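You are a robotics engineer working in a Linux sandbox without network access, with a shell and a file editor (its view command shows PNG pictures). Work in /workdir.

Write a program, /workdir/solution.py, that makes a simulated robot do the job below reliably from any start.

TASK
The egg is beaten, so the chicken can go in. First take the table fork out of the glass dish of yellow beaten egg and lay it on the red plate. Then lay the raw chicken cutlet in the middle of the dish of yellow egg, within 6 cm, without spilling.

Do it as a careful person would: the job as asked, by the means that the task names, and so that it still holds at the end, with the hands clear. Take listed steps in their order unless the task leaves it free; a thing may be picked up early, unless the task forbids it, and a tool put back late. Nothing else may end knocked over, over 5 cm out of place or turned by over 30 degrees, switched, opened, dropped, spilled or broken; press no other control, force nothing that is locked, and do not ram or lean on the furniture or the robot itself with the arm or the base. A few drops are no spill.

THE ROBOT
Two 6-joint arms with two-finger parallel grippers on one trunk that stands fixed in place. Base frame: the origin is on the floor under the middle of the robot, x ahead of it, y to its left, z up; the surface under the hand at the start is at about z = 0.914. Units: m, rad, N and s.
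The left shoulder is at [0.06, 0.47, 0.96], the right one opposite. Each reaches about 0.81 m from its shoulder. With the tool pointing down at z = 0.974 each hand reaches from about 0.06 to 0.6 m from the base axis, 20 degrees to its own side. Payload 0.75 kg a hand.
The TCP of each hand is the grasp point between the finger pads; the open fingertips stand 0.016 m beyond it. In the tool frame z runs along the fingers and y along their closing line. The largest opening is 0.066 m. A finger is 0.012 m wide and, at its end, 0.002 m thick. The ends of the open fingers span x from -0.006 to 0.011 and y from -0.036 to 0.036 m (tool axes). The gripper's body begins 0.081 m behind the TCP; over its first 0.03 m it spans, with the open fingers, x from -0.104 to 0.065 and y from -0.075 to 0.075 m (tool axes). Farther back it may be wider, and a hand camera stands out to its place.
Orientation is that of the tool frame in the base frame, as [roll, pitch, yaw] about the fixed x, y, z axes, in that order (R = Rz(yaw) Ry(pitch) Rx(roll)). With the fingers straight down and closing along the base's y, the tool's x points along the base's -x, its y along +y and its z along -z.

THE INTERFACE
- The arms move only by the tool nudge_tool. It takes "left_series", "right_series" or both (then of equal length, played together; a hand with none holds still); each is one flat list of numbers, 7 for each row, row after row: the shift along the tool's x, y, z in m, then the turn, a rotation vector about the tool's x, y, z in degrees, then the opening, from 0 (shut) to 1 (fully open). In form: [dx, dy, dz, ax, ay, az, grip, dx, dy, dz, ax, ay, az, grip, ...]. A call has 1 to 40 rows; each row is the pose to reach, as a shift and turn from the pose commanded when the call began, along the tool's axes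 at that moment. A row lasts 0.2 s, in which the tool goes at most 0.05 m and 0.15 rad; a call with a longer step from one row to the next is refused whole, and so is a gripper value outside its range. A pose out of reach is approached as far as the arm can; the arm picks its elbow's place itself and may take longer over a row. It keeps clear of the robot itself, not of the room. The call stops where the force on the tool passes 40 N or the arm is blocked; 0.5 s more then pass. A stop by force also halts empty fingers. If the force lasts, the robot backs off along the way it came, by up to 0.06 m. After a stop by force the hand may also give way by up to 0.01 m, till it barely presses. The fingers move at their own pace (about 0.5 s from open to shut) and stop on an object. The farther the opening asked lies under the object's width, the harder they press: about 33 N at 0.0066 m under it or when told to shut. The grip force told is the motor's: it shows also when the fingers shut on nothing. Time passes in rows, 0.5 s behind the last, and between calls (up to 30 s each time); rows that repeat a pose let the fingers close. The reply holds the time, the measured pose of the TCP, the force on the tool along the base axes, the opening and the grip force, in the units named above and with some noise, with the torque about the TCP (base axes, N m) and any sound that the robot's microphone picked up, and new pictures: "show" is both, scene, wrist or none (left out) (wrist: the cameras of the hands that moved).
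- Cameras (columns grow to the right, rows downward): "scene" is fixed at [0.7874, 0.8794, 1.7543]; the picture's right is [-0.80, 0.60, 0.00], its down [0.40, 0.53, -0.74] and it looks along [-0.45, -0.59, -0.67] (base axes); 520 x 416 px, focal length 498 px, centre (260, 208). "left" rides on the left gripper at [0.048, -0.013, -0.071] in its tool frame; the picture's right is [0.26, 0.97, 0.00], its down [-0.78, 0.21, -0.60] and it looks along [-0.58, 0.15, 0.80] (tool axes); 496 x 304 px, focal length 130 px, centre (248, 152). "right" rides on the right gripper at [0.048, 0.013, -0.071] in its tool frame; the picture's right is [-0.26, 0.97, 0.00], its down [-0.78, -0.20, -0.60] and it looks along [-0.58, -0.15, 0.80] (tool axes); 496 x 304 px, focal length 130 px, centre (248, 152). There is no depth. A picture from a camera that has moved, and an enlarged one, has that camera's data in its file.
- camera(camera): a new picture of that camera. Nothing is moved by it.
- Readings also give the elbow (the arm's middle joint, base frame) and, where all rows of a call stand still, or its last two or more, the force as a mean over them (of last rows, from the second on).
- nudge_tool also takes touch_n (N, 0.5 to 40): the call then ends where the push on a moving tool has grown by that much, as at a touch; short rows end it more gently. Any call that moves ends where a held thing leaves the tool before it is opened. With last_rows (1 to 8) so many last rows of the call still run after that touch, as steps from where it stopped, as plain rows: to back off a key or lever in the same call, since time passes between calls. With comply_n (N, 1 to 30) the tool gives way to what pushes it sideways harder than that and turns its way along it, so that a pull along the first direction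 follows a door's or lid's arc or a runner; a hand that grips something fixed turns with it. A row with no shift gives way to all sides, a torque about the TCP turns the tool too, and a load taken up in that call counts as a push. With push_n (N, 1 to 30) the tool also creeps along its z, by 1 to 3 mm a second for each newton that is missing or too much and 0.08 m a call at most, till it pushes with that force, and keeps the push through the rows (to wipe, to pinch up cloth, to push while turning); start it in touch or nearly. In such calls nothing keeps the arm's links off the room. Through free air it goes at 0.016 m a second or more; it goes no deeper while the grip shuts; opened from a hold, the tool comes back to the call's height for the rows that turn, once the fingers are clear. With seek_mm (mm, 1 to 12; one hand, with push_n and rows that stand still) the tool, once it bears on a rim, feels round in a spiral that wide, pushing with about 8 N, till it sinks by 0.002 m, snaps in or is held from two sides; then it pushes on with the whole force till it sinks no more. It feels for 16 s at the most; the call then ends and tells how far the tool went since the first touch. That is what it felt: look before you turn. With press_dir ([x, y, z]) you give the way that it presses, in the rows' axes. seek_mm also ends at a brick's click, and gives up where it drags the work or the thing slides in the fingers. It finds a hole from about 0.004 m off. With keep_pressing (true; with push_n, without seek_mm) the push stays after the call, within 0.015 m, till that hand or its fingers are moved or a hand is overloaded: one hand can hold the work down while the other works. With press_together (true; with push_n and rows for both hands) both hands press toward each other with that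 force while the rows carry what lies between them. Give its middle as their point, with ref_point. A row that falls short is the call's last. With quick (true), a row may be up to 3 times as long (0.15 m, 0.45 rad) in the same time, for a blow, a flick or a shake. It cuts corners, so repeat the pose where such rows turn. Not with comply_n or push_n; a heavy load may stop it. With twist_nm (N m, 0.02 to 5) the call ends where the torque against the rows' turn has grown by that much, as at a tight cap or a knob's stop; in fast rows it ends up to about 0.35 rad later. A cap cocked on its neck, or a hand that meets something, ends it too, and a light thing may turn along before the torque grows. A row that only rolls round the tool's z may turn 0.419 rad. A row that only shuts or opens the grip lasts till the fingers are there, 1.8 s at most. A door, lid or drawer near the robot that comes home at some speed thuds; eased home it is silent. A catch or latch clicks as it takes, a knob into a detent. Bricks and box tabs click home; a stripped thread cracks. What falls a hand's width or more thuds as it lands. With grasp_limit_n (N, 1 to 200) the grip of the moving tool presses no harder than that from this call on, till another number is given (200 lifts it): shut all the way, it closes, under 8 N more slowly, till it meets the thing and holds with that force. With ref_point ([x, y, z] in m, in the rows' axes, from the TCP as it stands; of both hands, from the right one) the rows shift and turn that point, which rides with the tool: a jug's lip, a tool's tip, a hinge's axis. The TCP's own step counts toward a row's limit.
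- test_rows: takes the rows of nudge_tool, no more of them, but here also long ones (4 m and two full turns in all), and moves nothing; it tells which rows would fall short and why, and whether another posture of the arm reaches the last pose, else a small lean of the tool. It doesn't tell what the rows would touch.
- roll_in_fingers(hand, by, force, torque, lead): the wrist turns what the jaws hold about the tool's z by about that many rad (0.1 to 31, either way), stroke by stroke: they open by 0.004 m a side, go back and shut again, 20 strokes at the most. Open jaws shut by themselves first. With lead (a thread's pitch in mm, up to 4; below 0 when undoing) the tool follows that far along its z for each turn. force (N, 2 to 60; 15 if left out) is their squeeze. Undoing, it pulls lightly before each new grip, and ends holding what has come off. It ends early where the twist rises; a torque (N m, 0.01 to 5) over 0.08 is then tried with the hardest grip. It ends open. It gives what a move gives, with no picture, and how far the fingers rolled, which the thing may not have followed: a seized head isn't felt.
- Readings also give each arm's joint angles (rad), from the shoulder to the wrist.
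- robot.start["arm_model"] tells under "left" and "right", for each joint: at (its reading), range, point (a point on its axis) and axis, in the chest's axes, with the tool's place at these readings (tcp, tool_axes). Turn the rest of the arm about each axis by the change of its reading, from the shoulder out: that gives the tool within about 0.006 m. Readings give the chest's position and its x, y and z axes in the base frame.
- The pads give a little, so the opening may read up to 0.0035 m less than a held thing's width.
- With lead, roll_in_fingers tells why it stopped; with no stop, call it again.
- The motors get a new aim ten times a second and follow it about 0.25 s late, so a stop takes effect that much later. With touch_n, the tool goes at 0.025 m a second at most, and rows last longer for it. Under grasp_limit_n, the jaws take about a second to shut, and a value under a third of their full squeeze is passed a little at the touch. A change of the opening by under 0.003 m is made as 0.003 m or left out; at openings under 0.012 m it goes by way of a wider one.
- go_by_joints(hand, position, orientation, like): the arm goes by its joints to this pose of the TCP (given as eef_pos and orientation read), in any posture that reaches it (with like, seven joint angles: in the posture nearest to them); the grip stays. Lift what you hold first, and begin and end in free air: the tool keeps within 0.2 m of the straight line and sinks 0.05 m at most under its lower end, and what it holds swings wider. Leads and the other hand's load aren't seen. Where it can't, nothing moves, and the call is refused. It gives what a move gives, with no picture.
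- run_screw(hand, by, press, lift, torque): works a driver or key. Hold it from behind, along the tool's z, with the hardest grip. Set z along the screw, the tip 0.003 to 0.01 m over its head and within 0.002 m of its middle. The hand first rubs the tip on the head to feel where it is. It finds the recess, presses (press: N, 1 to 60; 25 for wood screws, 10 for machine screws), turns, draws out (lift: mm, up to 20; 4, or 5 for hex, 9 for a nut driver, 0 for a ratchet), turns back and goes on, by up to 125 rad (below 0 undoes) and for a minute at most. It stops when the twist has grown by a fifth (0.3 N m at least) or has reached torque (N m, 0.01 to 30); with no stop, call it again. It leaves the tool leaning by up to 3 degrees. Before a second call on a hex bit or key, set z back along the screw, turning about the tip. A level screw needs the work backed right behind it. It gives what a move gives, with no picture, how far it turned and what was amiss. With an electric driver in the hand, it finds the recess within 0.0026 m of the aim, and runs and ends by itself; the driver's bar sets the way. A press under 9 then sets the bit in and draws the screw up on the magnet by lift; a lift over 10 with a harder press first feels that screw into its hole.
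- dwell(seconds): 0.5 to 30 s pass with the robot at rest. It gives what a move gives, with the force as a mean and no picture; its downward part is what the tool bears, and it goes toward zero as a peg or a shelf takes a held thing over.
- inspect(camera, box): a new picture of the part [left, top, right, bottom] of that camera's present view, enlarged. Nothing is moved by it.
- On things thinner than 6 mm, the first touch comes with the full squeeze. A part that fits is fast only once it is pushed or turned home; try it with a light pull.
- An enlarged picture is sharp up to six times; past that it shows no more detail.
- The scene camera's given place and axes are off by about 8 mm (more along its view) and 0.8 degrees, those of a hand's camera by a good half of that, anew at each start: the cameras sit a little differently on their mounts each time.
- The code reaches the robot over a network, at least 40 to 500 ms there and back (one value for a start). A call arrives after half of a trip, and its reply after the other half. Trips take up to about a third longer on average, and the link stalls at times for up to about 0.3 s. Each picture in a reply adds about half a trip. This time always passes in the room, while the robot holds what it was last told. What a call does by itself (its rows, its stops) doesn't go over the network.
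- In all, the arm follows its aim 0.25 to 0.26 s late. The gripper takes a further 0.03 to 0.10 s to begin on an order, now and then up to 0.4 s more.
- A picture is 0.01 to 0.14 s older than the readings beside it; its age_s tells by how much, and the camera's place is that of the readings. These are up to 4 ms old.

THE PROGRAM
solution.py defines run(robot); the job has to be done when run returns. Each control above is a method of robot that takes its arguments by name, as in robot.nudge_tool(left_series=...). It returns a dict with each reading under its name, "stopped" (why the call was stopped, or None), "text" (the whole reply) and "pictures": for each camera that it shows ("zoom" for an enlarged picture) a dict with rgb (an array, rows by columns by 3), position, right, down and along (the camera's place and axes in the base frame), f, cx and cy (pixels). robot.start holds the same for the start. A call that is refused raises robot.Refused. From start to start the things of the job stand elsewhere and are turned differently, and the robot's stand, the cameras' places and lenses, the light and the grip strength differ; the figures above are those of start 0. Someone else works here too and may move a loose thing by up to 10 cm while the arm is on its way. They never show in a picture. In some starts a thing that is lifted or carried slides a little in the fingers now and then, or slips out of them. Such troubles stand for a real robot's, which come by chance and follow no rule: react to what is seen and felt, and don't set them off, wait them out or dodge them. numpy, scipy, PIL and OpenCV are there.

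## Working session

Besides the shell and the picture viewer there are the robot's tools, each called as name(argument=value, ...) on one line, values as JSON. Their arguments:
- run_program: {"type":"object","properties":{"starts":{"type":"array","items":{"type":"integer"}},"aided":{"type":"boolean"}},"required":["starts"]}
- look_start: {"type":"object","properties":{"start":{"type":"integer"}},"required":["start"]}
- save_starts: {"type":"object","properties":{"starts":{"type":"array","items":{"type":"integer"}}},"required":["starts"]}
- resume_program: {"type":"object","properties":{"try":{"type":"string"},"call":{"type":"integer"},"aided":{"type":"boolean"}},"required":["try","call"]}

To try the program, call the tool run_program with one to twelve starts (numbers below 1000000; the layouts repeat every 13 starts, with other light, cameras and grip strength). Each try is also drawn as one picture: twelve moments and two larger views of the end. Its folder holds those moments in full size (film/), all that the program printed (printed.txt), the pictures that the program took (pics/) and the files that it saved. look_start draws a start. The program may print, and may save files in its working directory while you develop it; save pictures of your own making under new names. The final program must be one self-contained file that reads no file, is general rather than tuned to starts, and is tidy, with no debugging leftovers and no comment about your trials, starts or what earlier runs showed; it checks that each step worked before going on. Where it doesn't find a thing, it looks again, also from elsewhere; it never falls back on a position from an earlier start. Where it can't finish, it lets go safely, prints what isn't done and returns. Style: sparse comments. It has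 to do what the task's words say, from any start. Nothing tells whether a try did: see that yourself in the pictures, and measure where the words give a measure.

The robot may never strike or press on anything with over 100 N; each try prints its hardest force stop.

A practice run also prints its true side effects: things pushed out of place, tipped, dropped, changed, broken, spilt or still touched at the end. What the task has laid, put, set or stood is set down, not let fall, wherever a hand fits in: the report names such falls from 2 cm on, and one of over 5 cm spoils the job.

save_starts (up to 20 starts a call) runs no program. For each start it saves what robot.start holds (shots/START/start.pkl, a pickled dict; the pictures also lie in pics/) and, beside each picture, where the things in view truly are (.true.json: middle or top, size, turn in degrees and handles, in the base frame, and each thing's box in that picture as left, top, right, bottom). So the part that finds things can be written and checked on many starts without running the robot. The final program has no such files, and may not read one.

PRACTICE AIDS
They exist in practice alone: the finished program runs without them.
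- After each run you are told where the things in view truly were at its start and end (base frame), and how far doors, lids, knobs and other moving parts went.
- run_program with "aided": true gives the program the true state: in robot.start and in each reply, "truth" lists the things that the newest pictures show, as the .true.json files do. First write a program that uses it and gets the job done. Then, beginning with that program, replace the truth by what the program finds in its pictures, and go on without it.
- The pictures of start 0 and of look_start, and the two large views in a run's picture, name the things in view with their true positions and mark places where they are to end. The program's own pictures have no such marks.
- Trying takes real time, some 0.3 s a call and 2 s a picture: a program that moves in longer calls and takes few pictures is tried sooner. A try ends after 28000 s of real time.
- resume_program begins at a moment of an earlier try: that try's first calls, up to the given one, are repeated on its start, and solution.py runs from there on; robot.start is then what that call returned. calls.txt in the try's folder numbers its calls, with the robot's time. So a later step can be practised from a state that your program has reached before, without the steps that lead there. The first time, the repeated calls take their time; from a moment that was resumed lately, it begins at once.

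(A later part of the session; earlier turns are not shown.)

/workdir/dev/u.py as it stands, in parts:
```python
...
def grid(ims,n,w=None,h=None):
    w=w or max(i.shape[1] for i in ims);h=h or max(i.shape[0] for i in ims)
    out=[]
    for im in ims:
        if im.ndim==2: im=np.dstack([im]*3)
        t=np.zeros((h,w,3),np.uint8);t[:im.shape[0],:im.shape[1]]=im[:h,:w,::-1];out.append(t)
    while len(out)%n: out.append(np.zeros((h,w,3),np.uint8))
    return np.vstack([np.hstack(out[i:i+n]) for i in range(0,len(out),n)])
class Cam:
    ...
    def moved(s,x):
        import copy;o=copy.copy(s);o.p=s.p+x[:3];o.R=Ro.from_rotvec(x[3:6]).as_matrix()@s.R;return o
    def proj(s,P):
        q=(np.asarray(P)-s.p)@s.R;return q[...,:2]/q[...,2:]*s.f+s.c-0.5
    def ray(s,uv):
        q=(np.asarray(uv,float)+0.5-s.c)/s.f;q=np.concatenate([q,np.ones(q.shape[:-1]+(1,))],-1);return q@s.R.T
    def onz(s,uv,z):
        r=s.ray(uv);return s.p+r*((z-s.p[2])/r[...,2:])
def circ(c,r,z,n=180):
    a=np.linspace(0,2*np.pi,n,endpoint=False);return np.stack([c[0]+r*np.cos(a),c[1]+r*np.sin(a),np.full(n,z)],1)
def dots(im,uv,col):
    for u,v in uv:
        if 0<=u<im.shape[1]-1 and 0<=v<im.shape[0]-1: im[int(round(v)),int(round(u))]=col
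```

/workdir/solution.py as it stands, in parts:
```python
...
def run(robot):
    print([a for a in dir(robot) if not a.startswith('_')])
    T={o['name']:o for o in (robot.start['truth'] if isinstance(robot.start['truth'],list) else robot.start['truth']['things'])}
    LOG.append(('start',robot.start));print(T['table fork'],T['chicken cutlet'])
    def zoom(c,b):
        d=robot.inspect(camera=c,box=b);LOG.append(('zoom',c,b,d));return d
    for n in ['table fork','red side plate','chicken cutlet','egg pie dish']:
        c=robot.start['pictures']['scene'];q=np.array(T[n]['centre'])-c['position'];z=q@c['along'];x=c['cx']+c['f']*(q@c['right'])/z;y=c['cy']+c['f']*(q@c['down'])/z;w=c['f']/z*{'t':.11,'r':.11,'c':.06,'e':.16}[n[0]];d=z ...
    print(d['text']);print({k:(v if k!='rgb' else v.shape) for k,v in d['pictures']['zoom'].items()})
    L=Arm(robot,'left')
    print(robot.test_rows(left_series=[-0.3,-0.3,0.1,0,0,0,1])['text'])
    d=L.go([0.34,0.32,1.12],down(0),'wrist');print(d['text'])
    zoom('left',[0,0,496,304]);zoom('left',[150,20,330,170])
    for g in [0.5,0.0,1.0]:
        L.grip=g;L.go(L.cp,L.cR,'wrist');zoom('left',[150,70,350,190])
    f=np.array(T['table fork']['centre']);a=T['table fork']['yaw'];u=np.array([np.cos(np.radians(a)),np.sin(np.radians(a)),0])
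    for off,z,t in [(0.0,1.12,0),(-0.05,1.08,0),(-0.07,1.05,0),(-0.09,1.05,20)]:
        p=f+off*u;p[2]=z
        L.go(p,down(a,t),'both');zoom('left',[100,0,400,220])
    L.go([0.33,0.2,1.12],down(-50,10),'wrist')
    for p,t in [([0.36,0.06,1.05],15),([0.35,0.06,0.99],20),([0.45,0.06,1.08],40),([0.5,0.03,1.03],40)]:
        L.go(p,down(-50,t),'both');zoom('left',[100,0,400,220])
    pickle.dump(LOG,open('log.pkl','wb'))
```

View /workdir/view/a.png

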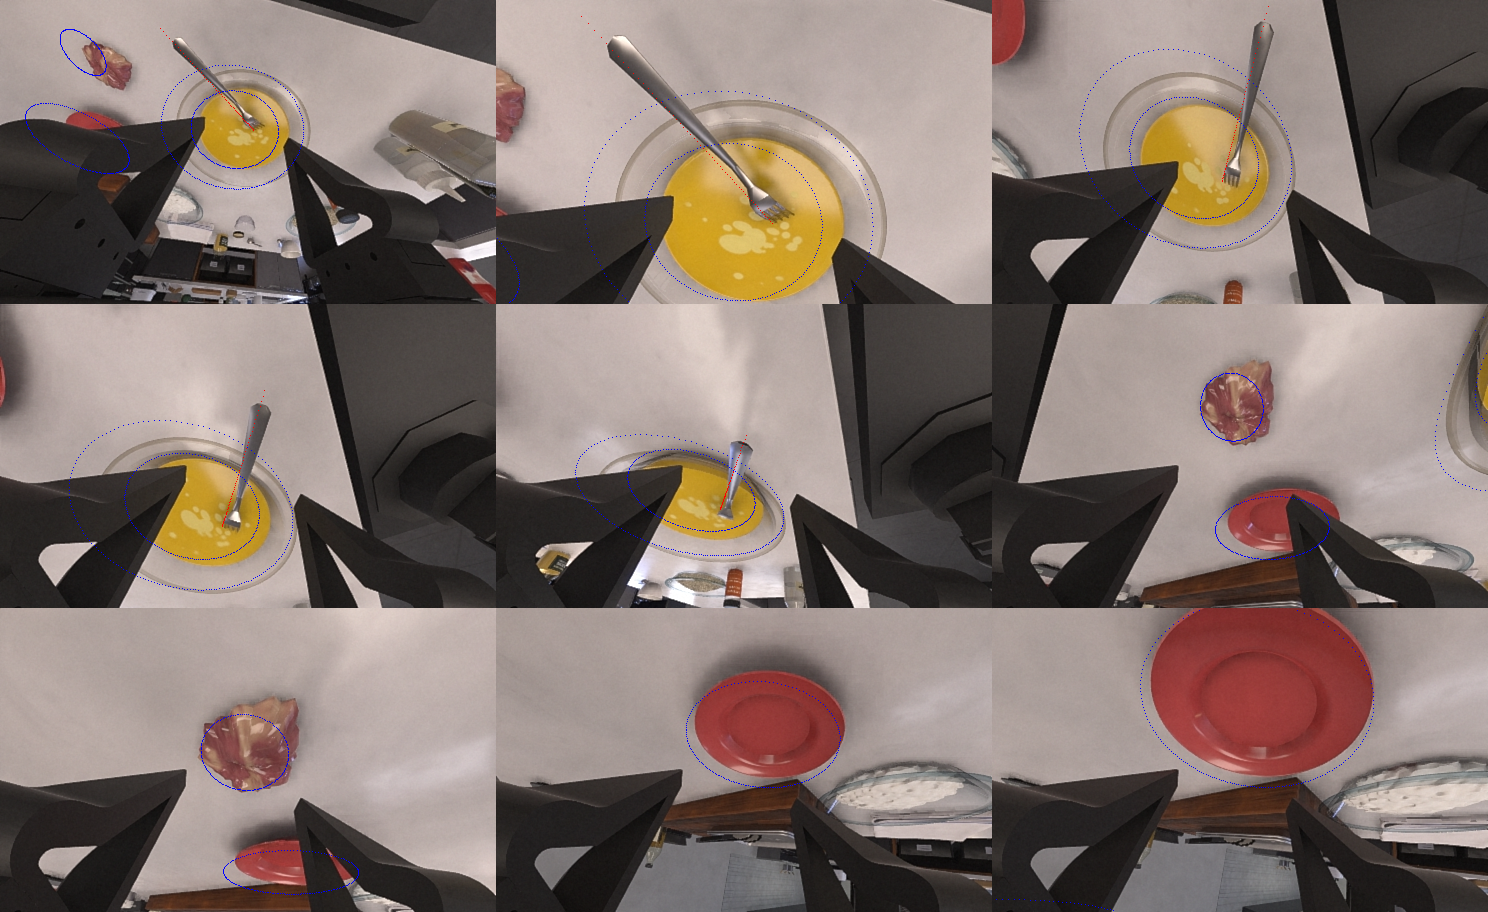

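```bash
cd /workdir; cat >> dev/u.py <<'E'
from scipy.ndimage import map_coordinates
def yellow(rgb):
    f=rgb.astype(np.float32)+4;return (np.minimum(f[...,0],f[...,1]*1.15)-f[...,2])/f.max(-1)
def red(rgb):
    f=rgb.astype(np.float32)+4;return (f[...,0]-np.maximum(f[...,1],f[...,2]))/f.max(-1)
def edges(F,uv,n,w,thr,valid=None):
    t=np.arange(-w,w+.01,.5)
    P=uv[:,None]+t[None,:,None]*n[:,None]
    ins=((P>=1)&(P<np.array(F.shape[::-1])-2)).all(-1)
    v=map_coordinates(F,[P[...,1],P[...,0]],order=1,mode='nearest')
    g=np.zeros_like(v);g[:,2:-2]=v[:,:-4]-v[:,4:]
    g[~ins]=0
    k=g.argmax(1).clip(1,len(t)-2);i=np.arange(len(uv))
    a,b,c=g[i,k-1],g[i,k],g[i,k+1]
    d=t[k]+.25*(a-c)/np.minimum(a-2*b+c,-1e-6)
    ok=b>thr
    Q=uv+d[:,None]*n
    if valid is not None:
        for o in (-4,0,4):
            q=Q+o*n;ok&=map_coordinates(valid.astype(np.uint8),[q[:,1],q[:,0]],order=0,mode='constant')>0
    return Q,ok
def cn(cam,c,r,z,n=180):
    uv=cam.proj(circ(c,r,z,n));t=np.roll(uv,-1,0)-np.roll(uv,1,0);nn=np.stack([t[:,1],-t[:,0]],1);nn/=np.linalg.norm(nn,axis=1)[:,None]
    o=cam.proj(circ(c,r*1.01,z,n))-uv;return uv,nn*np.sign((o*nn).sum(1))[:,None]
E
cat > /tmp/a.py <<'E'
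import sys;sys.path.insert(0,'dev')
from u import *
L=pickle.load(open('runs/003_start7/log.pkl','rb'))
Z=[Cam(e[-1]['pictures']['zoom']) for e in L if e[0]=='zoom']
D=[.442,.319];P=[.539,-.006]
x=np.r_[np.zeros(6),.1,.932,.964]
def curves(x): return [(1,red,P,.09,.942,.08),(3,yellow,D,x[6],x[7],.1),(3,lambda a:-a.mean(-1)/255,D,.138,x[8],.04)]
for w in [30,20,10,6,4,3]:
    obs=[]
    for k,(i,F,c,r,z,thr) in enumerate(curves(x)):
        uv,n=cn(Z[i].moved(x),c,r,z);Q,ok=edges(cv2.GaussianBlur(F(Z[i].rgb).astype(np.float32),(0,0),.7),uv,n,w,thr)
        if k==1:
            far=n[:,1]<0.2;ok&=far
        obs.append((Q,n,ok))
    def res(x):
        o=[x[:3]/.008*.3,x[3:6]/.014*.3,[(x[8]-.9645)/.001]]
        for (i,F,c,r,z,thr),(Q,n,ok) in zip(curves(x),obs):
            o.append((((Z[i].moved(x).proj(circ(c,r,z))-Q)*n).sum(1))[ok])
        return np.concatenate(o)
    r=least_squares(res,x,loss='soft_l1',f_scale=.5,x_scale=.01);x=r.x;print(x,np.median(abs(r.fun)))
np.save('/tmp/x7.npy',x)
ims=[]
for i in range(4):
    c=Z[i].moved(x);im=c.rgb.copy()
    for cc,r,z in [(D,.138,x[8]),(D,x[6],x[7]),(P,.09,.942),(P,.052,.920),(P,.062,.932),([.357,.05],.03,.921)]:dots(im,c.proj(circ(cc,r,z)),(0,0,255))
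    dots(im,c.proj(np.array([[0.378, 0.015, 0.919], [0.392, 0.059, 0.92], [0.341, 0.083, 0.919], [0.34, 0.017, 0.921]])),(0,255,0))
    ims.append(im)
cv2.imwrite('view/a.png',grid(ims,2))
c=Z[0].moved(x)
a=np.radians(49);u=np.array([np.cos(a),np.sin(a),0]);v=np.array([-u[1],u[0],0]);C=np.array([.354,.284,.963])
for name,px in dict(end=(49,205),e2=(60,208),mid=(160,208),neck=(275,206),n2=(322,196),head=(375,184),tip=(432,205)).items():
    r=c.ray(px);t=((C-c.p)@v)/(r@v);p=c.p+t*r;print(name,(p-C)@u,p[2])
print(c.onz([[268,10],[10,290]],.914))
E
python3 /tmp/a.py
```

```text
[-0.0081  0.0122  0.0086 -0.0203 -0.0097 -0.0031  0.1057  0.9236  0.9612] 0.326671378772053
[-0.0082  0.0119  0.0079 -0.0196 -0.0098 -0.0031  0.1057  0.9238  0.9614] 0.34060493447392753
[-0.0077  0.0115  0.0071 -0.0186 -0.0089 -0.0033  0.1057  0.9242  0.9617] 0.3256657460077845
[-0.0079  0.0119  0.0076 -0.0194 -0.0092 -0.0033  0.1057  0.9239  0.9614] 0.30975853575192736
[-0.0078  0.0118  0.0075 -0.0191 -0.0091 -0.0033  0.1057  0.9241  0.9615] 0.3136059325817587
[-0.0078  0.0118  0.0075 -0.0191 -0.0091 -0.0033  0.1057  0.9241  0.9615] 0.3076705108018204
end -0.09754210023720916 0.994591951965947
e2 -0.09282157662443674 0.9912718785582975
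mid -0.04793319784209515 0.974278281930038
neck 0.006943833116456782 0.9545941150722447
n2 0.030178474815032892 0.9513182109756193
head 0.05691710179382441 0.9479542053706197
tip 0.0881357887674574 0.9244815041169566
[[0.2879 0.4803 0.914 ]
 [0.255  0.2405 0.914 ]]
```

View /workdir/view/a.png

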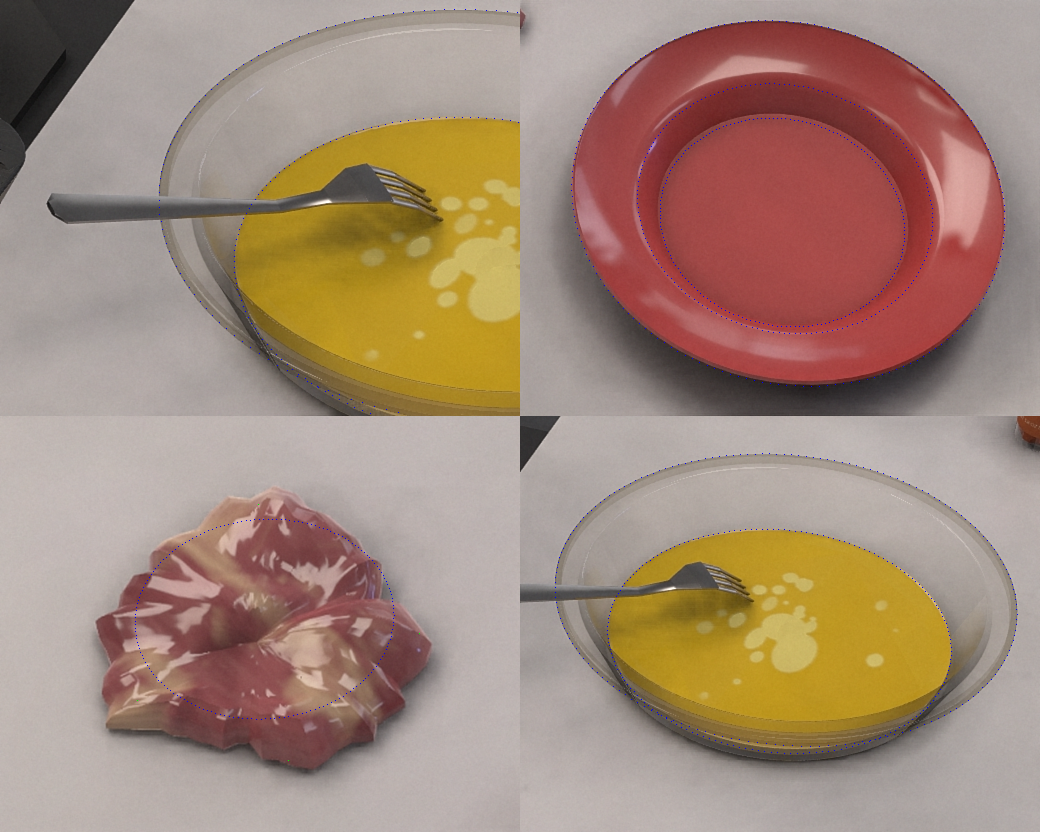

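```bash
cd /workdir; cat > /tmp/a.py <<'E'
import sys;sys.path.insert(0,'dev')
from u import *
L=pickle.load(open('runs/003_start7/log.pkl','rb'))
E_=[e for e in L if e[0]=='zoom']
Z=[Cam(e[-1]['pictures']['zoom']) for e in E_]
x7=np.load('/tmp/x7.npy')
D=[.442,.319];P=[.539,-.006]
def ortho(c,ctr,z,half,res):
    g=np.arange(-half,half,res);X,Y=np.meshgrid(-g,-g,indexing='ij')
    uv=c.proj(np.stack([ctr[0]+X,ctr[1]+Y,np.full_like(X,z)],-1)).astype(np.float32)
    return cv2.remap(c.rgb,uv[...,0],uv[...,1],cv2.INTER_CUBIC)
ims=[ortho(Z[2].moved(x7),[.357,.05],.919,.05,.00025)]
for i in [13,14]: ims.append(ortho(Z[i],[.357,.05],.919,.05,.00025))
for im in ims:
    for k in range(0,400,40): im[k,::4]=0;im[::4,k]=0
    m=(red(im)>.13).astype(np.uint8)|(yellow(im)>.16);m=cv2.morphologyEx(m,cv2.MORPH_CLOSE,np.ones((7,7)))
    c=max(cv2.findContours(m,0,1)[0],key=cv2.contourArea)[:,0]*.25
    print([(a,round(np.ptp(-c[:,1]*np.cos(np.radians(a))-c[:,0]*np.sin(np.radians(a))))) for a in range(0,180,10)])
cv2.imwrite('view/a.png',grid(ims,3))
# wrist poses
gray=lambda a:-a.mean(-1)/255
out=[]
for i in [5,6,9,10,11,12]:
    c=Z[i];valid=c.rgb.max(-1)>70
    x=np.zeros(8);x[6:]=[.1057,.927]
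    d=E_[i][-1];R=Ro.from_euler('xyz',d['left_orientation']).as_matrix() if 'left_orientation' in d else None
    x[3:6]=c.R@np.array([0.0,-.05,0])
    for w in [25,15,10,6,4,3,3]:
        obs=[]
        cur=lambda x:[(yellow,D,x[6],x[7],.12),(gray,D,.138,.965,.03)]
        for k,(F,cc,r,z,thr) in enumerate(cur(x)):
            uv,n=cn(c.moved(x),cc,r,z);Q,ok=edges(cv2.GaussianBlur(F(c.rgb).astype(np.float32),(0,0),.7),uv,n,w,thr,valid)
            if k==1 and w>10: ok[:]=False
            obs.append((Q,n,ok))
        def res(x):
            o=[x[:3]/.01*.3,x[3:6]/.07*.3,[(x[7]-.927)/.002,(x[6]-.1057)/.0005]]
            for (F,cc,r,z,thr),(Q,n,ok) in zip(cur(x),obs): o.append((((c.moved(x).proj(circ(cc,r,z))-Q)*n).sum(1))[ok])
            return np.concatenate(o)
        r=least_squares(res,x,loss='soft_l1',f_scale=.5,x_scale=.01);x=r.x
    print(i,x[:3],np.degrees(x[3:6]),x[6:],np.median(abs(r.fun)),[o[2].sum() for o in obs],'tool',R.T@x[:3],np.degrees(R.T@x[3:6]))
E
python3 /tmp/a.py
```

```text
[(0, 76), (10, 78), (20, 78), (30, 77), (40, 77), (50, 77), (60, 79), (70, 80), (80, 81), (90, 81), (100, 81), (110, 85), (120, 86), (130, 85), (140, 83), (150, 80), (160, 78), (170, 76)]
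[(0, 71), (10, 74), (20, 75), (30, 74), (40, 74), (50, 73), (60, 73), (70, 74), (80, 76), (90, 76), (100, 76), (110, 79), (120, 81), (130, 80), (140, 77), (150, 74), (160, 72), (170, 71)]
[(0, 70), (10, 72), (20, 73), (30, 71), (40, 70), (50, 69), (60, 70), (70, 71), (80, 73), (90, 73), (100, 74), (110, 78), (120, 79), (130, 78), (140, 76), (150, 72), (160, 70), (170, 68)]Traceback (most recent call last):
  File "/tmp/a.py", line 40, in <module>
    print(i,x[:3],np.degrees(x[3:6]),x[6:],np.median(abs(r.fun)),[o[2].sum() for o in obs],'tool',R.T@x[:3],np.degrees(R.T@x[3:6]))
                                                                                                  ^^^
AttributeError: 'NoneType' object has no attribute 'T'
```

View /workdir/view/a.png

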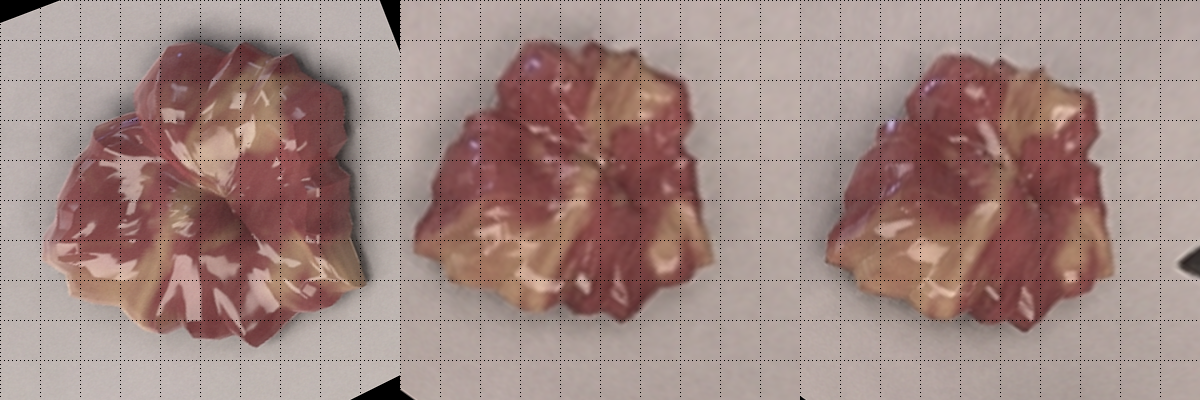

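```bash
cd /workdir; python3 - <<'E'
s=open('/tmp/a.py').read()
s=s.replace("d=E_[i][-1];R=Ro.from_euler('xyz',d['left_orientation']).as_matrix() if 'left_orientation' in d else None","R=c.R@np.array([[0.256,0.9667,0],[-0.7755,0.2054,-0.597],[-0.577,0.153,0.802]])")
open('/tmp/a.py','w').write(s)
E
python3 /tmp/a.py | tail -6; cat runs/003_start7/calls.txt | head -12
```

```text
5 [-0.0064 -0.0027  0.0087] [-3.0089 -1.1267 -0.9833] [0.1054 0.9275] 0.1026727763245672 [np.int64(135), np.int64(84)] tool [ 0.0064 -0.0027 -0.0087] [ 3.0001 -1.1374  0.9976]
6 [-0.0062 -0.0026  0.0086] [-2.9872 -1.0903 -1.0332] [0.1054 0.9273] 0.12867121144311094 [np.int64(126), np.int64(113)] tool [ 0.0062 -0.0026 -0.0086] [ 2.979  -1.1023  1.0443]
9 [-0.0049 -0.0063  0.0107] [-2.7545 -1.2301 -0.8254] [0.1058 0.9263] 0.08004785488259966 [np.int64(150), np.int64(142)] tool [ 0.008  -0.0005 -0.0107] [2.7375 1.2757 0.8119]
10 [-0.0038 -0.0061  0.0133] [-3.331  -0.6858 -1.0735] [0.1055 0.9269] 0.1310142724820177 [np.int64(131), np.int64(124)] tool [ 0.0071 -0.0009 -0.0133] [2.7069 2.0464 1.0971]
11 [-0.004  -0.0072  0.0122] [-3.1763 -0.6061 -1.0695] [0.1047 0.928 ] 0.15306290649718757 [np.int64(120), np.int64(71)] tool [ 0.008  -0.0015 -0.0123] [2.5481 1.98   1.0898]
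12 [-0.0052 -0.0092  0.0112] [-2.7119  1.1694 -1.6555] [0.1042 0.9285] 0.17318811881846446 [np.int64(112), np.int64(136)] tool [ 0.006  -0.0022 -0.0141] [1.4161 2.8138 1.2412]
1 0.1 s inspect
2 0.3 s inspect
3 0.5 s inspect
4 0.7 s inspect
5 0.9 s test_rows
6 1.8 s nudge_tool
7 2.0 s inspect
8 2.3 s inspect
9 3.4 s nudge_tool
10 3.6 s inspect
11 4.7 s nudge_tool
12 4.9 s inspect
```

```bash
cd /workdir; cat > /tmp/a.py <<'E'
import sys;sys.path.insert(0,'dev')
from u import *
L=pickle.load(open('runs/003_start7/log.pkl','rb'))
Z=[Cam(e[-1]['pictures']['zoom']) for e in L if e[0]=='zoom']
ims=[]
for i in [8,6,7]:
    im=(255*(Z[i].rgb[90:250,100:380]/255.)**.6).astype(np.uint8);ims.append(cv2.resize(im,None,fx=2,fy=2,interpolation=cv2.INTER_CUBIC))
cv2.imwrite('view/a.png',grid(ims,3))
ims=[]
for s in [0,1,2,3,4,5,6,7,9,10,11,12]:
    d=pickle.load(open(f'shots/{s}/start.pkl','rb'))
    for h in ['left','right']:
        c=Cam(d['pictures'][h]);R=Ro.from_euler('xyz',d[h+'_orientation']).as_matrix(); p=np.array(d[h+'_eef_pos'])
        im=cv2.resize(c.rgb[95:165,180:320],None,fx=2,fy=2,interpolation=cv2.INTER_CUBIC)
        uv=c.proj(p+np.array([[x,y,.016] for x in (-.006,.006) for y in (-.033,.033)])@R.T)
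        for q in (uv-[180,95]+.5)*2-.5: cv2.circle(im,(int(q[0]),int(q[1])),2,(0,255,0),-1)
        ims.append(im)
cv2.imwrite('view/b.png',grid(ims,6))
E
python3 /tmp/a.py
```

```text
(no output)
```

View /workdir/view/a.png

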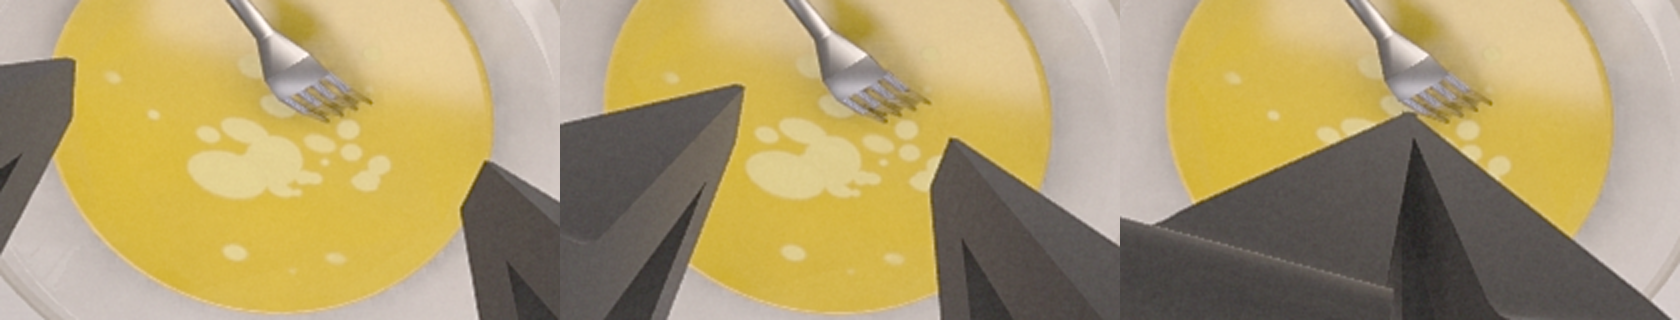

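View /workdir/view/b.png

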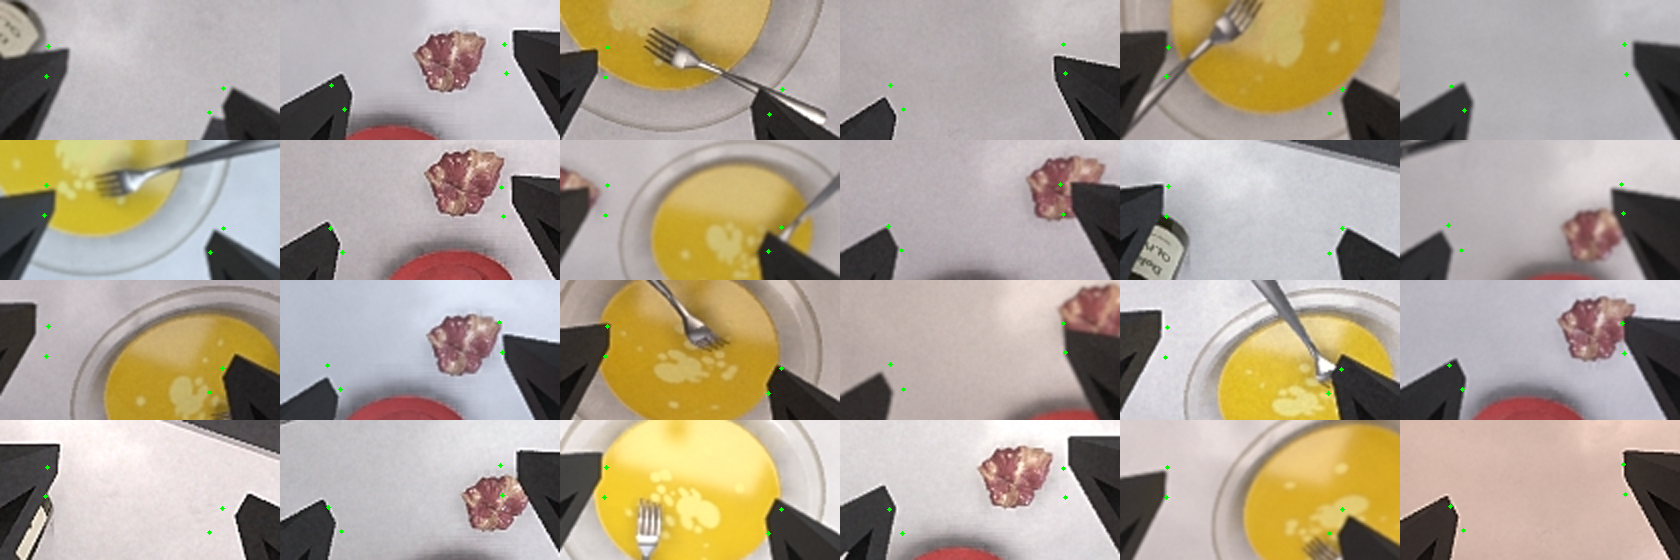

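```bash
cd /workdir; cat > /tmp/a.py <<'E'
import sys;sys.path.insert(0,'dev')
from u import *
NOM={'left':(np.array([.048,-.0128,-.0704]),1),'right':(np.array([.048,.0125,-.0715]),-1)}
items=[]
def toolcam(pic,d,h):
    c=Cam(pic);R=Ro.from_euler('xyz',d[h+'_orientation']).as_matrix(); p=np.array(d[h+'_eef_pos'])
    c.p=R.T@(c.p-p);c.R=R.T@c.R;return c
k=0
for s in [0,1,2,3,4,5,6,7,9,10,11,12]:
    d=pickle.load(open(f'shots/{s}/start.pkl','rb'))
    for h in ['left','right']:
        items.append((k,toolcam(d['pictures'][h],d,h),.066));
        if s==7 and h=='left':k7=k
        k+=1
L=pickle.load(open('runs/003_start7/log.pkl','rb'))
for i,e in enumerate(L):
    if e[0]=='zoom' and e[2]==[150,70,350,190]:
        g=L[i-1][-1]
        if g['left_opening']>.01: items.append((k7,toolcam(e[-1]['pictures']['zoom'],g,'left'),g['left_opening']))
def model(m,op):
    P=[];
    for sg,mm in ((-1,m[:3]),(1,m[:3])):
        y=op/2+m[5]
        a=np.array([.006,sg*(y+m[3]),.016]);b=np.array([.006,sg*y,.016]);c=np.array([.006-m[4],sg*y,.016])
        t=np.linspace(.05,1,12)[:,None]
        e1=np.array([mm[0],sg*mm[1],-.03]);e3=np.array([mm[2],0,-.03])
        P.append((a+t*e1,np.tile(e1,(12,1)),sg));P.append((b+np.linspace(.15,.85,5)[:,None]*(c-b),np.tile(c-b,(5,1)),-sg));P.append((c+t*e3,np.tile(e3,(12,1)),-sg))
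    return np.vstack([p[0] for p in P]),np.vstack([p[1] for p in P]),np.concatenate([[p[2]]*len(p[0]) for p in P])
def pn(c,m,op):
    P,T,S=model(m,op);uv=c.proj(P);t=c.proj(P+T*.01)-uv;t/=np.linalg.norm(t,axis=1)[:,None]
    return uv,np.stack([t[:,1],-t[:,0]],1)*S[:,None]
m=np.array([.006,.012,-.004,.002,.012,0]);X=np.zeros((k,6))
rng=np.random.default_rng(0)
Fs=[cv2.GaussianBlur(-np.log(c.rgb.max(-1).astype(np.float32)+10),(0,0),.7) for _,c,_ in items]
for j,(i,c,op) in enumerate(items[:k]):
    best=-9
    for t in rng.normal(0,[.005,.005,.008],(3000,3)):
        uv,n=pn(c.moved(np.r_[t,0,0,0]),m,op)
        a=uv-2*n;b=uv+2*n;v=np.minimum(map_coordinates(Fs[j],a.T[::-1],order=1)-map_coordinates(Fs[j],b.T[::-1],order=1),.7).mean()
        if v>best:best=v;X[i,:3]=t
for w in [8,5,3,2,2]:
    obs=[]
    for j,(i,c,op) in enumerate(items):
        uv,n=pn(c.moved(X[i]),m,op);Q,ok=edges(Fs[j],uv,n,w*c.f/130,.25);obs.append((Q,n,ok))
    def res(z):
        m=z[:6];X=z[6:].reshape(-1,6);o=[(X/[.005,.005,.008,.006,.006,.006]).ravel()*.2]
        for (i,c,op),(Q,n,ok) in zip(items,obs): o.append(((c.moved(X[i]).proj(model(m,op)[0])-Q)*n).sum(1)[ok])
        return np.concatenate(o)
    r=least_squares(res,np.r_[m,X.ravel()],loss='soft_l1',f_scale=.3,x_scale=.01,max_nfev=8);m=r.x[:6];X=r.x[6:].reshape(-1,6);print(m,np.median(abs(r.fun)))
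print(X[:,:3].mean(0),X[:,:3].std(0),np.degrees(X[:,3:].std(0)),X[k7]);print(X[:,:3].T*1000)
ims=[]
for j in [0,1,4,12,13,18,21,24,25]:
    i,c,op=items[j];im=c.rgb.copy();dots(im,pn(c.moved(X[i]),m,op)[0],(0,255,0));ims.append(im[60:230,100:400])
cv2.imwrite('view/a.png',grid(ims,5))
E
python3 /tmp/a.py
```

```text
[ 0.0062  0.0124 -0.0042  0.0011  0.0107 -0.0002] 0.34601474792946774
[ 0.0061  0.013  -0.0049  0.0011  0.0099 -0.0003] 0.26757929429266314
[ 0.0069  0.0108 -0.0051 -0.001   0.0107  0.0013] 0.16334474092427942
[ 0.0076  0.0084 -0.005   0.0011  0.01    0.0011] 0.11714949000355096
[ 0.0076  0.0085 -0.005   0.0011  0.01    0.0011] 0.10831751548957934
[-0.0003 -0.0003 -0.0031] [0.0039 0.0039 0.0048] [1.5335 0.555  0.6065] [ 0.0026  0.0042 -0.0097  0.0318  0.0054  0.0125]
[[  2.615   -0.401    5.7889   5.8061  -5.28     2.0999   5.4887  -2.3118   2.3105  -1.3754  -0.8024   3.2232  -7.7224   3.7399   2.5996   0.4006  -3.2881   1.2672  -7.3082  -4.8684  -0.8981
   -6.271    0.3965  -1.8508]
 [ -1.7146  -5.6878   5.5099  -0.6357   2.9081  -5.7994   0.8096  -4.6996   6.8093  -4.8898   3.7673  -0.7984   3.5975  -2.5993   4.156   -0.5634   3.9964  -3.431   -0.3023  -5.3465   4.4824
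   -4.2933   2.1342  -3.4337]
 [ -9.0479  -8.1654 -11.4466  -4.4744   0.1123  -5.3499 -12.5625  -0.1869  -1.0884   1.5134   0.7384  -2.9566   4.5078   0.3098  -9.7002   3.6321  -3.6812  -7.3209  -0.6911   3.8913  -5.8054
   -3.3107   2.0277  -4.7487]]
```

View /workdir/view/a.png

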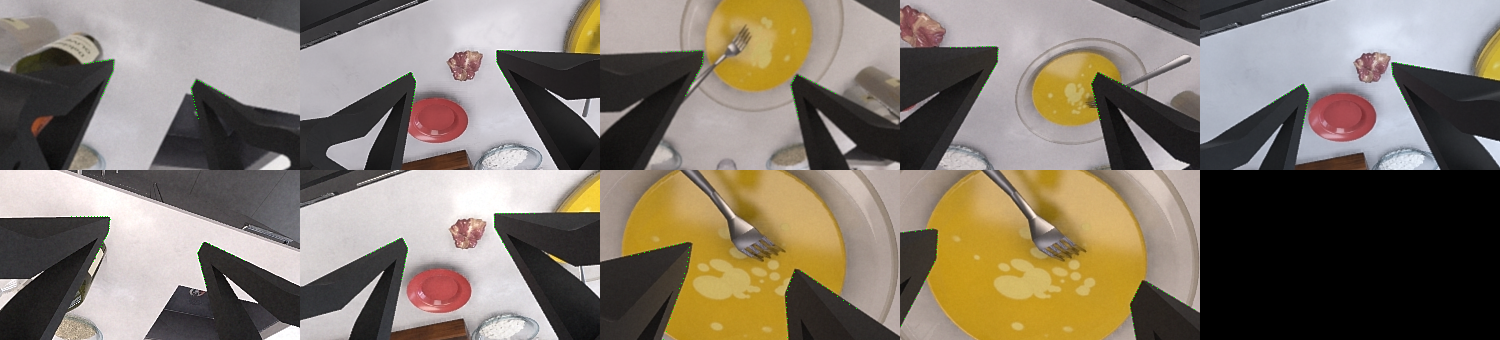

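```bash
cd /workdir; python3 - <<'E'
s=open('/tmp/a.py').read()
a=s.index('def model');b=s.index('def pn')
s=s[:a]+'''def model(m,op):
    P=[];
    for sg,mm in ((-1,m[:9]),(1,m[9:])):
        y=op/2+mm[5]
        a=np.array([mm[6],sg*(y+mm[3]),mm[7]]);b=np.array([mm[6],sg*y,mm[7]]);c=np.array([mm[6]-mm[4],sg*(y+mm[8]),mm[7]])
        t=np.linspace(.05,1,12)[:,None]
        e1=np.array([mm[0],sg*mm[1],-.03]);e3=np.array([mm[2],0,-.03])
        P.append((a+t*e1,np.tile(e1,(12,1)),sg));P.append((b+np.linspace(.15,.85,5)[:,None]*(c-b),np.tile(c-b,(5,1)),-sg));P.append((c+t*e3,np.tile(e3,(12,1)),-sg))
    return np.vstack([p[0] for p in P]),np.vstack([p[1] for p in P]),np.concatenate([[p[2]]*len(p[0]) for p in P])
'''+s[b:]
s=s.replace("m=np.array([.006,.012,-.004,.002,.012,0])","m=np.array([.0076,.0085,-.005,.001,.01,0.001,.006,.016,0]*2)")
s=s.replace("m=z[:6];X=z[6:]","m=z[:18];X=z[18:]").replace("m=r.x[:6];X=r.x[6:]","m=r.x[:18];X=r.x[18:]").replace("[8,5,3,2,2]","[6,3,2,2,2]").replace("max_nfev=8","max_nfev=12")
s+='\nprint(np.degrees(X[:,3:]).T.round(1))'
open('/tmp/a.py','w').write(s)
E
python3 /tmp/a.py
```

```text
[ 0.0071  0.0095 -0.0053  0.0006  0.0104  0.001   0.0064  0.0162  0.0002  0.0075  0.0093 -0.0048 -0.0014  0.0111  0.0014  0.006   0.0188  0.0002] 0.13091003098300336
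[ 0.0072  0.0092 -0.0057  0.0022  0.0097  0.0013  0.0064  0.0172  0.0001  0.008   0.0079 -0.0043  0.0002  0.0105  0.0007  0.0059  0.0206  0.0002] 0.1130070000218586
[ 0.0073  0.0088 -0.0057  0.0024  0.0097  0.0014  0.0061  0.0175  0.0001  0.008   0.0079 -0.0043  0.0007  0.0103  0.0007  0.0058  0.0204  0.0002] 0.11371341864931489
[ 0.0073  0.009  -0.0057  0.0025  0.0097  0.0013  0.0062  0.0174  0.0001  0.008   0.0079 -0.0043  0.0006  0.0104  0.0007  0.0058  0.0205  0.0002] 0.10888749557732391
[ 0.0073  0.0088 -0.0057  0.0025  0.0097  0.0013  0.0062  0.0174  0.0001  0.008   0.0081 -0.0043  0.0006  0.0104  0.0007  0.0058  0.0204  0.0002] 0.10847281065132908
[-0.0001  0.0001 -0.0001] [0.004  0.004  0.0048] [1.543  0.5179 0.6241] [ 0.003   0.0048 -0.0065  0.0447  0.0022  0.0134]
[[ 2.8042 -0.2686  6.1625  5.8568 -5.2228  2.205   5.6257 -2.2129  2.5627 -1.1263 -0.6029  3.3335 -7.6149  3.868   2.9612  0.6106 -3.0969  1.3394 -7.4888 -4.6964 -0.7059 -6.1625  0.7696 -1.6746]
 [-1.2036 -5.3525  6.0193 -0.2883  2.7202 -5.4569  1.1779 -4.5597  7.2771 -4.5693  4.216  -0.2831  3.7489 -2.3109  4.8094 -0.4493  4.2487 -2.9511 -0.2126 -5.3271  5.0449 -4.1553  2.4683 -3.3019]
 [-5.7818 -5.3067 -8.153  -1.8896  3.3969 -2.5    -9.2139  2.6225  2.1328  4.414   3.9633 -0.1508  7.6865  3.0641 -6.4548  6.3792 -0.4313 -4.5928  2.5805  6.6154 -2.6553 -0.5776  5.4293 -2.0493]]
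[[ 2.8 -0.3  0.8 -2.   2.  -0.4  1.9 -0.8  1.7 -0.9  2.2 -1.8  1.5 -0.9  2.6 -0.6  1.4 -0.4  2.9 -0.5  2.1 -0.6  2.3 -1.1]
 [ 0.3 -0.   0.6  0.2 -0.1  0.3  0.9 -0.5  0.5  0.3 -0.  -0.2 -0.7  0.6  0.1  0.1 -0.5 -0.1 -0.8 -0.4 -0.6 -1.4  0.  -0.5]
 [ 1.2 -0.3 -0.  -0.9  0.4 -0.7 -0.  -0.4 -0.1 -0.8  1.1 -0.8  0.1 -0.8  0.8 -0.9  0.5 -0.4  0.3 -0.7 -0.4 -0.5  0.6 -0.7]]
```

```bash
cd /workdir; python3 - <<'E'
s=open('/tmp/a.py').read()
s=s.replace("c.p=R.T@(c.p-p);c.R=R.T@c.R;return c","c.p=R.T@(c.p-p);c.R=R.T@c.R\n    if h=='right':\n        M=np.diag([1,-1,1]);c.p=M@c.p;c.R=M@c.R@np.diag([-1,1,1]);c.rgb=c.rgb[:,::-1].copy()\n    return c")
open('/tmp/a.py','w').write(s)
E
python3 /tmp/a.py | tail -13
```

```text
[ 0.0064  0.0122 -0.0027 -0.0006  0.0113  0.001   0.0061  0.0173  0.0002  0.0067  0.0113 -0.0063  0.0008  0.01    0.0008  0.0064  0.0148  0.0002] 0.12473167458981593
[ 0.0066  0.0114 -0.0034  0.0011  0.0103  0.0021  0.0062  0.0187  0.      0.007   0.0107 -0.0059  0.0003  0.0102 -0.0002  0.0069  0.0181  0.0002] 0.10797639443114193
[ 0.0066  0.0114 -0.0033  0.001   0.0104  0.0021  0.0062  0.019   0.      0.007   0.0108 -0.006   0.0004  0.0101 -0.0002  0.0069  0.018   0.0002] 0.10278623054208602
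[ 0.0065  0.0118 -0.0033  0.0009  0.0104  0.0021  0.0063  0.0188  0.      0.007   0.0107 -0.006   0.0004  0.0101 -0.0003  0.0069  0.0179  0.0002] 0.1018708709305281
[ 0.0065  0.0116 -0.0033  0.001   0.0104  0.0021  0.0063  0.0188  0.      0.007   0.0108 -0.006   0.0003  0.0101 -0.0003  0.0069  0.018   0.0002] 0.1031989688253577
[-0.0001 -0.     -0.0001] [0.0043 0.002  0.0048] [0.5713 0.3972 0.4134] [ 0.0032  0.0009 -0.0065  0.015   0.0003  0.0032]
[[ 2.8706 -0.4334  6.3406  6.4476 -5.5428  2.3913  5.8043 -2.3771  2.8278 -1.1359 -0.6273  3.6334 -8.007   4.163   3.2218  0.7885 -3.2815  1.2916 -8.0739 -4.9282 -0.939  -6.761   0.9062 -1.8563]
 [-4.6517  1.9704  2.608  -2.4539 -0.4255  2.4833 -2.2265  1.28    3.5344  1.4712  0.4765 -2.3715  0.1366 -0.5042  0.9498 -2.4316  0.6909  0.1113 -3.6286  1.9098  1.0136  0.5188 -1.0745 -0.1037]
 [-5.8538 -5.3494 -8.3355 -1.0396  2.9274 -2.3971 -9.3696  2.6384  1.9629  4.5182  3.769   0.4447  7.234   3.5558 -6.4971  6.9034 -0.8361 -4.4285  2.0318  6.6452 -2.9822 -0.7162  5.3827 -1.8906]]
[[ 1.2 -0.2 -0.7  1.6  0.4  0.1  0.5  0.4 -0.1  0.5  0.4  1.5 -0.4  0.6  0.9  0.3 -0.3  0.1  1.2 -0.   0.2  0.   0.5  0.6]
 [ 0.3  0.1  0.6 -0.3  0.2  0.2  0.9 -0.4  0.4  0.3  0.  -0.5 -0.3  0.3  0.  -0.1 -0.2 -0.1 -0.2 -0.3 -0.4 -1.1 -0.  -0.4]
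 [ 0.7 -0.6 -0.5  0.4 -0.  -0.  -0.5 -0.4 -0.8  0.   0.4  0.3 -0.5  0.2  0.2  0.2  0.  -0.3 -0.2 -0.2 -1.1 -0.5 -0.  -0.2]]
```

```bash
cd /workdir; cat > /tmp/a.py <<'E'
import sys;sys.path.insert(0,'dev')
from u import *
L=pickle.load(open('runs/003_start7/log.pkl','rb'))
Z=[Cam(e[-1]['pictures']['zoom']) for e in L if e[0]=='zoom']
x7=np.load('/tmp/x7.npy');x7[2]+=.0035
C=np.array([.354,.284,.963]);a=np.radians(49);t=np.radians(21)
u=np.array([np.cos(a)*np.cos(t),np.sin(a)*np.cos(t),-np.sin(t)]);v=np.array([-np.sin(a),np.cos(a),0]);n=np.cross(u,v)
def ortho(c,e1,e2,o):
    S,T=np.meshgrid(np.arange(-.12,.12,.0002),np.arange(.025,-.025,-.0002))
    uv=c.proj(o+S[...,None]*e1+T[...,None]*e2).astype(np.float32)
    im=cv2.remap(c.rgb,uv[...,0],uv[...,1],cv2.INTER_CUBIC)
    im[::6,::50]=(0,0,255);im[25::50,::6]=(0,0,255);im[::2,600]=(255,0,0);im[125,::3]=(255,0,0)
    return im
r=np.radians
ims=[ortho(Z[0].moved(x7),u,n,C),
 ortho(Z[9].moved(np.r_[-0.0049,-0.0063,0.0107,r([-2.7545,-1.2301,-0.8254])]),u,v,C-.004*n),
 ortho(Z[5].moved(np.r_[-0.0064,-0.0027,0.0087,r([-3.0089,-1.1267,-0.9833])]),u,v,C-.004*n)]
cv2.imwrite('view/a.png',grid(ims,1))
E
python3 /tmp/a.py
```

```text
(no output)
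```

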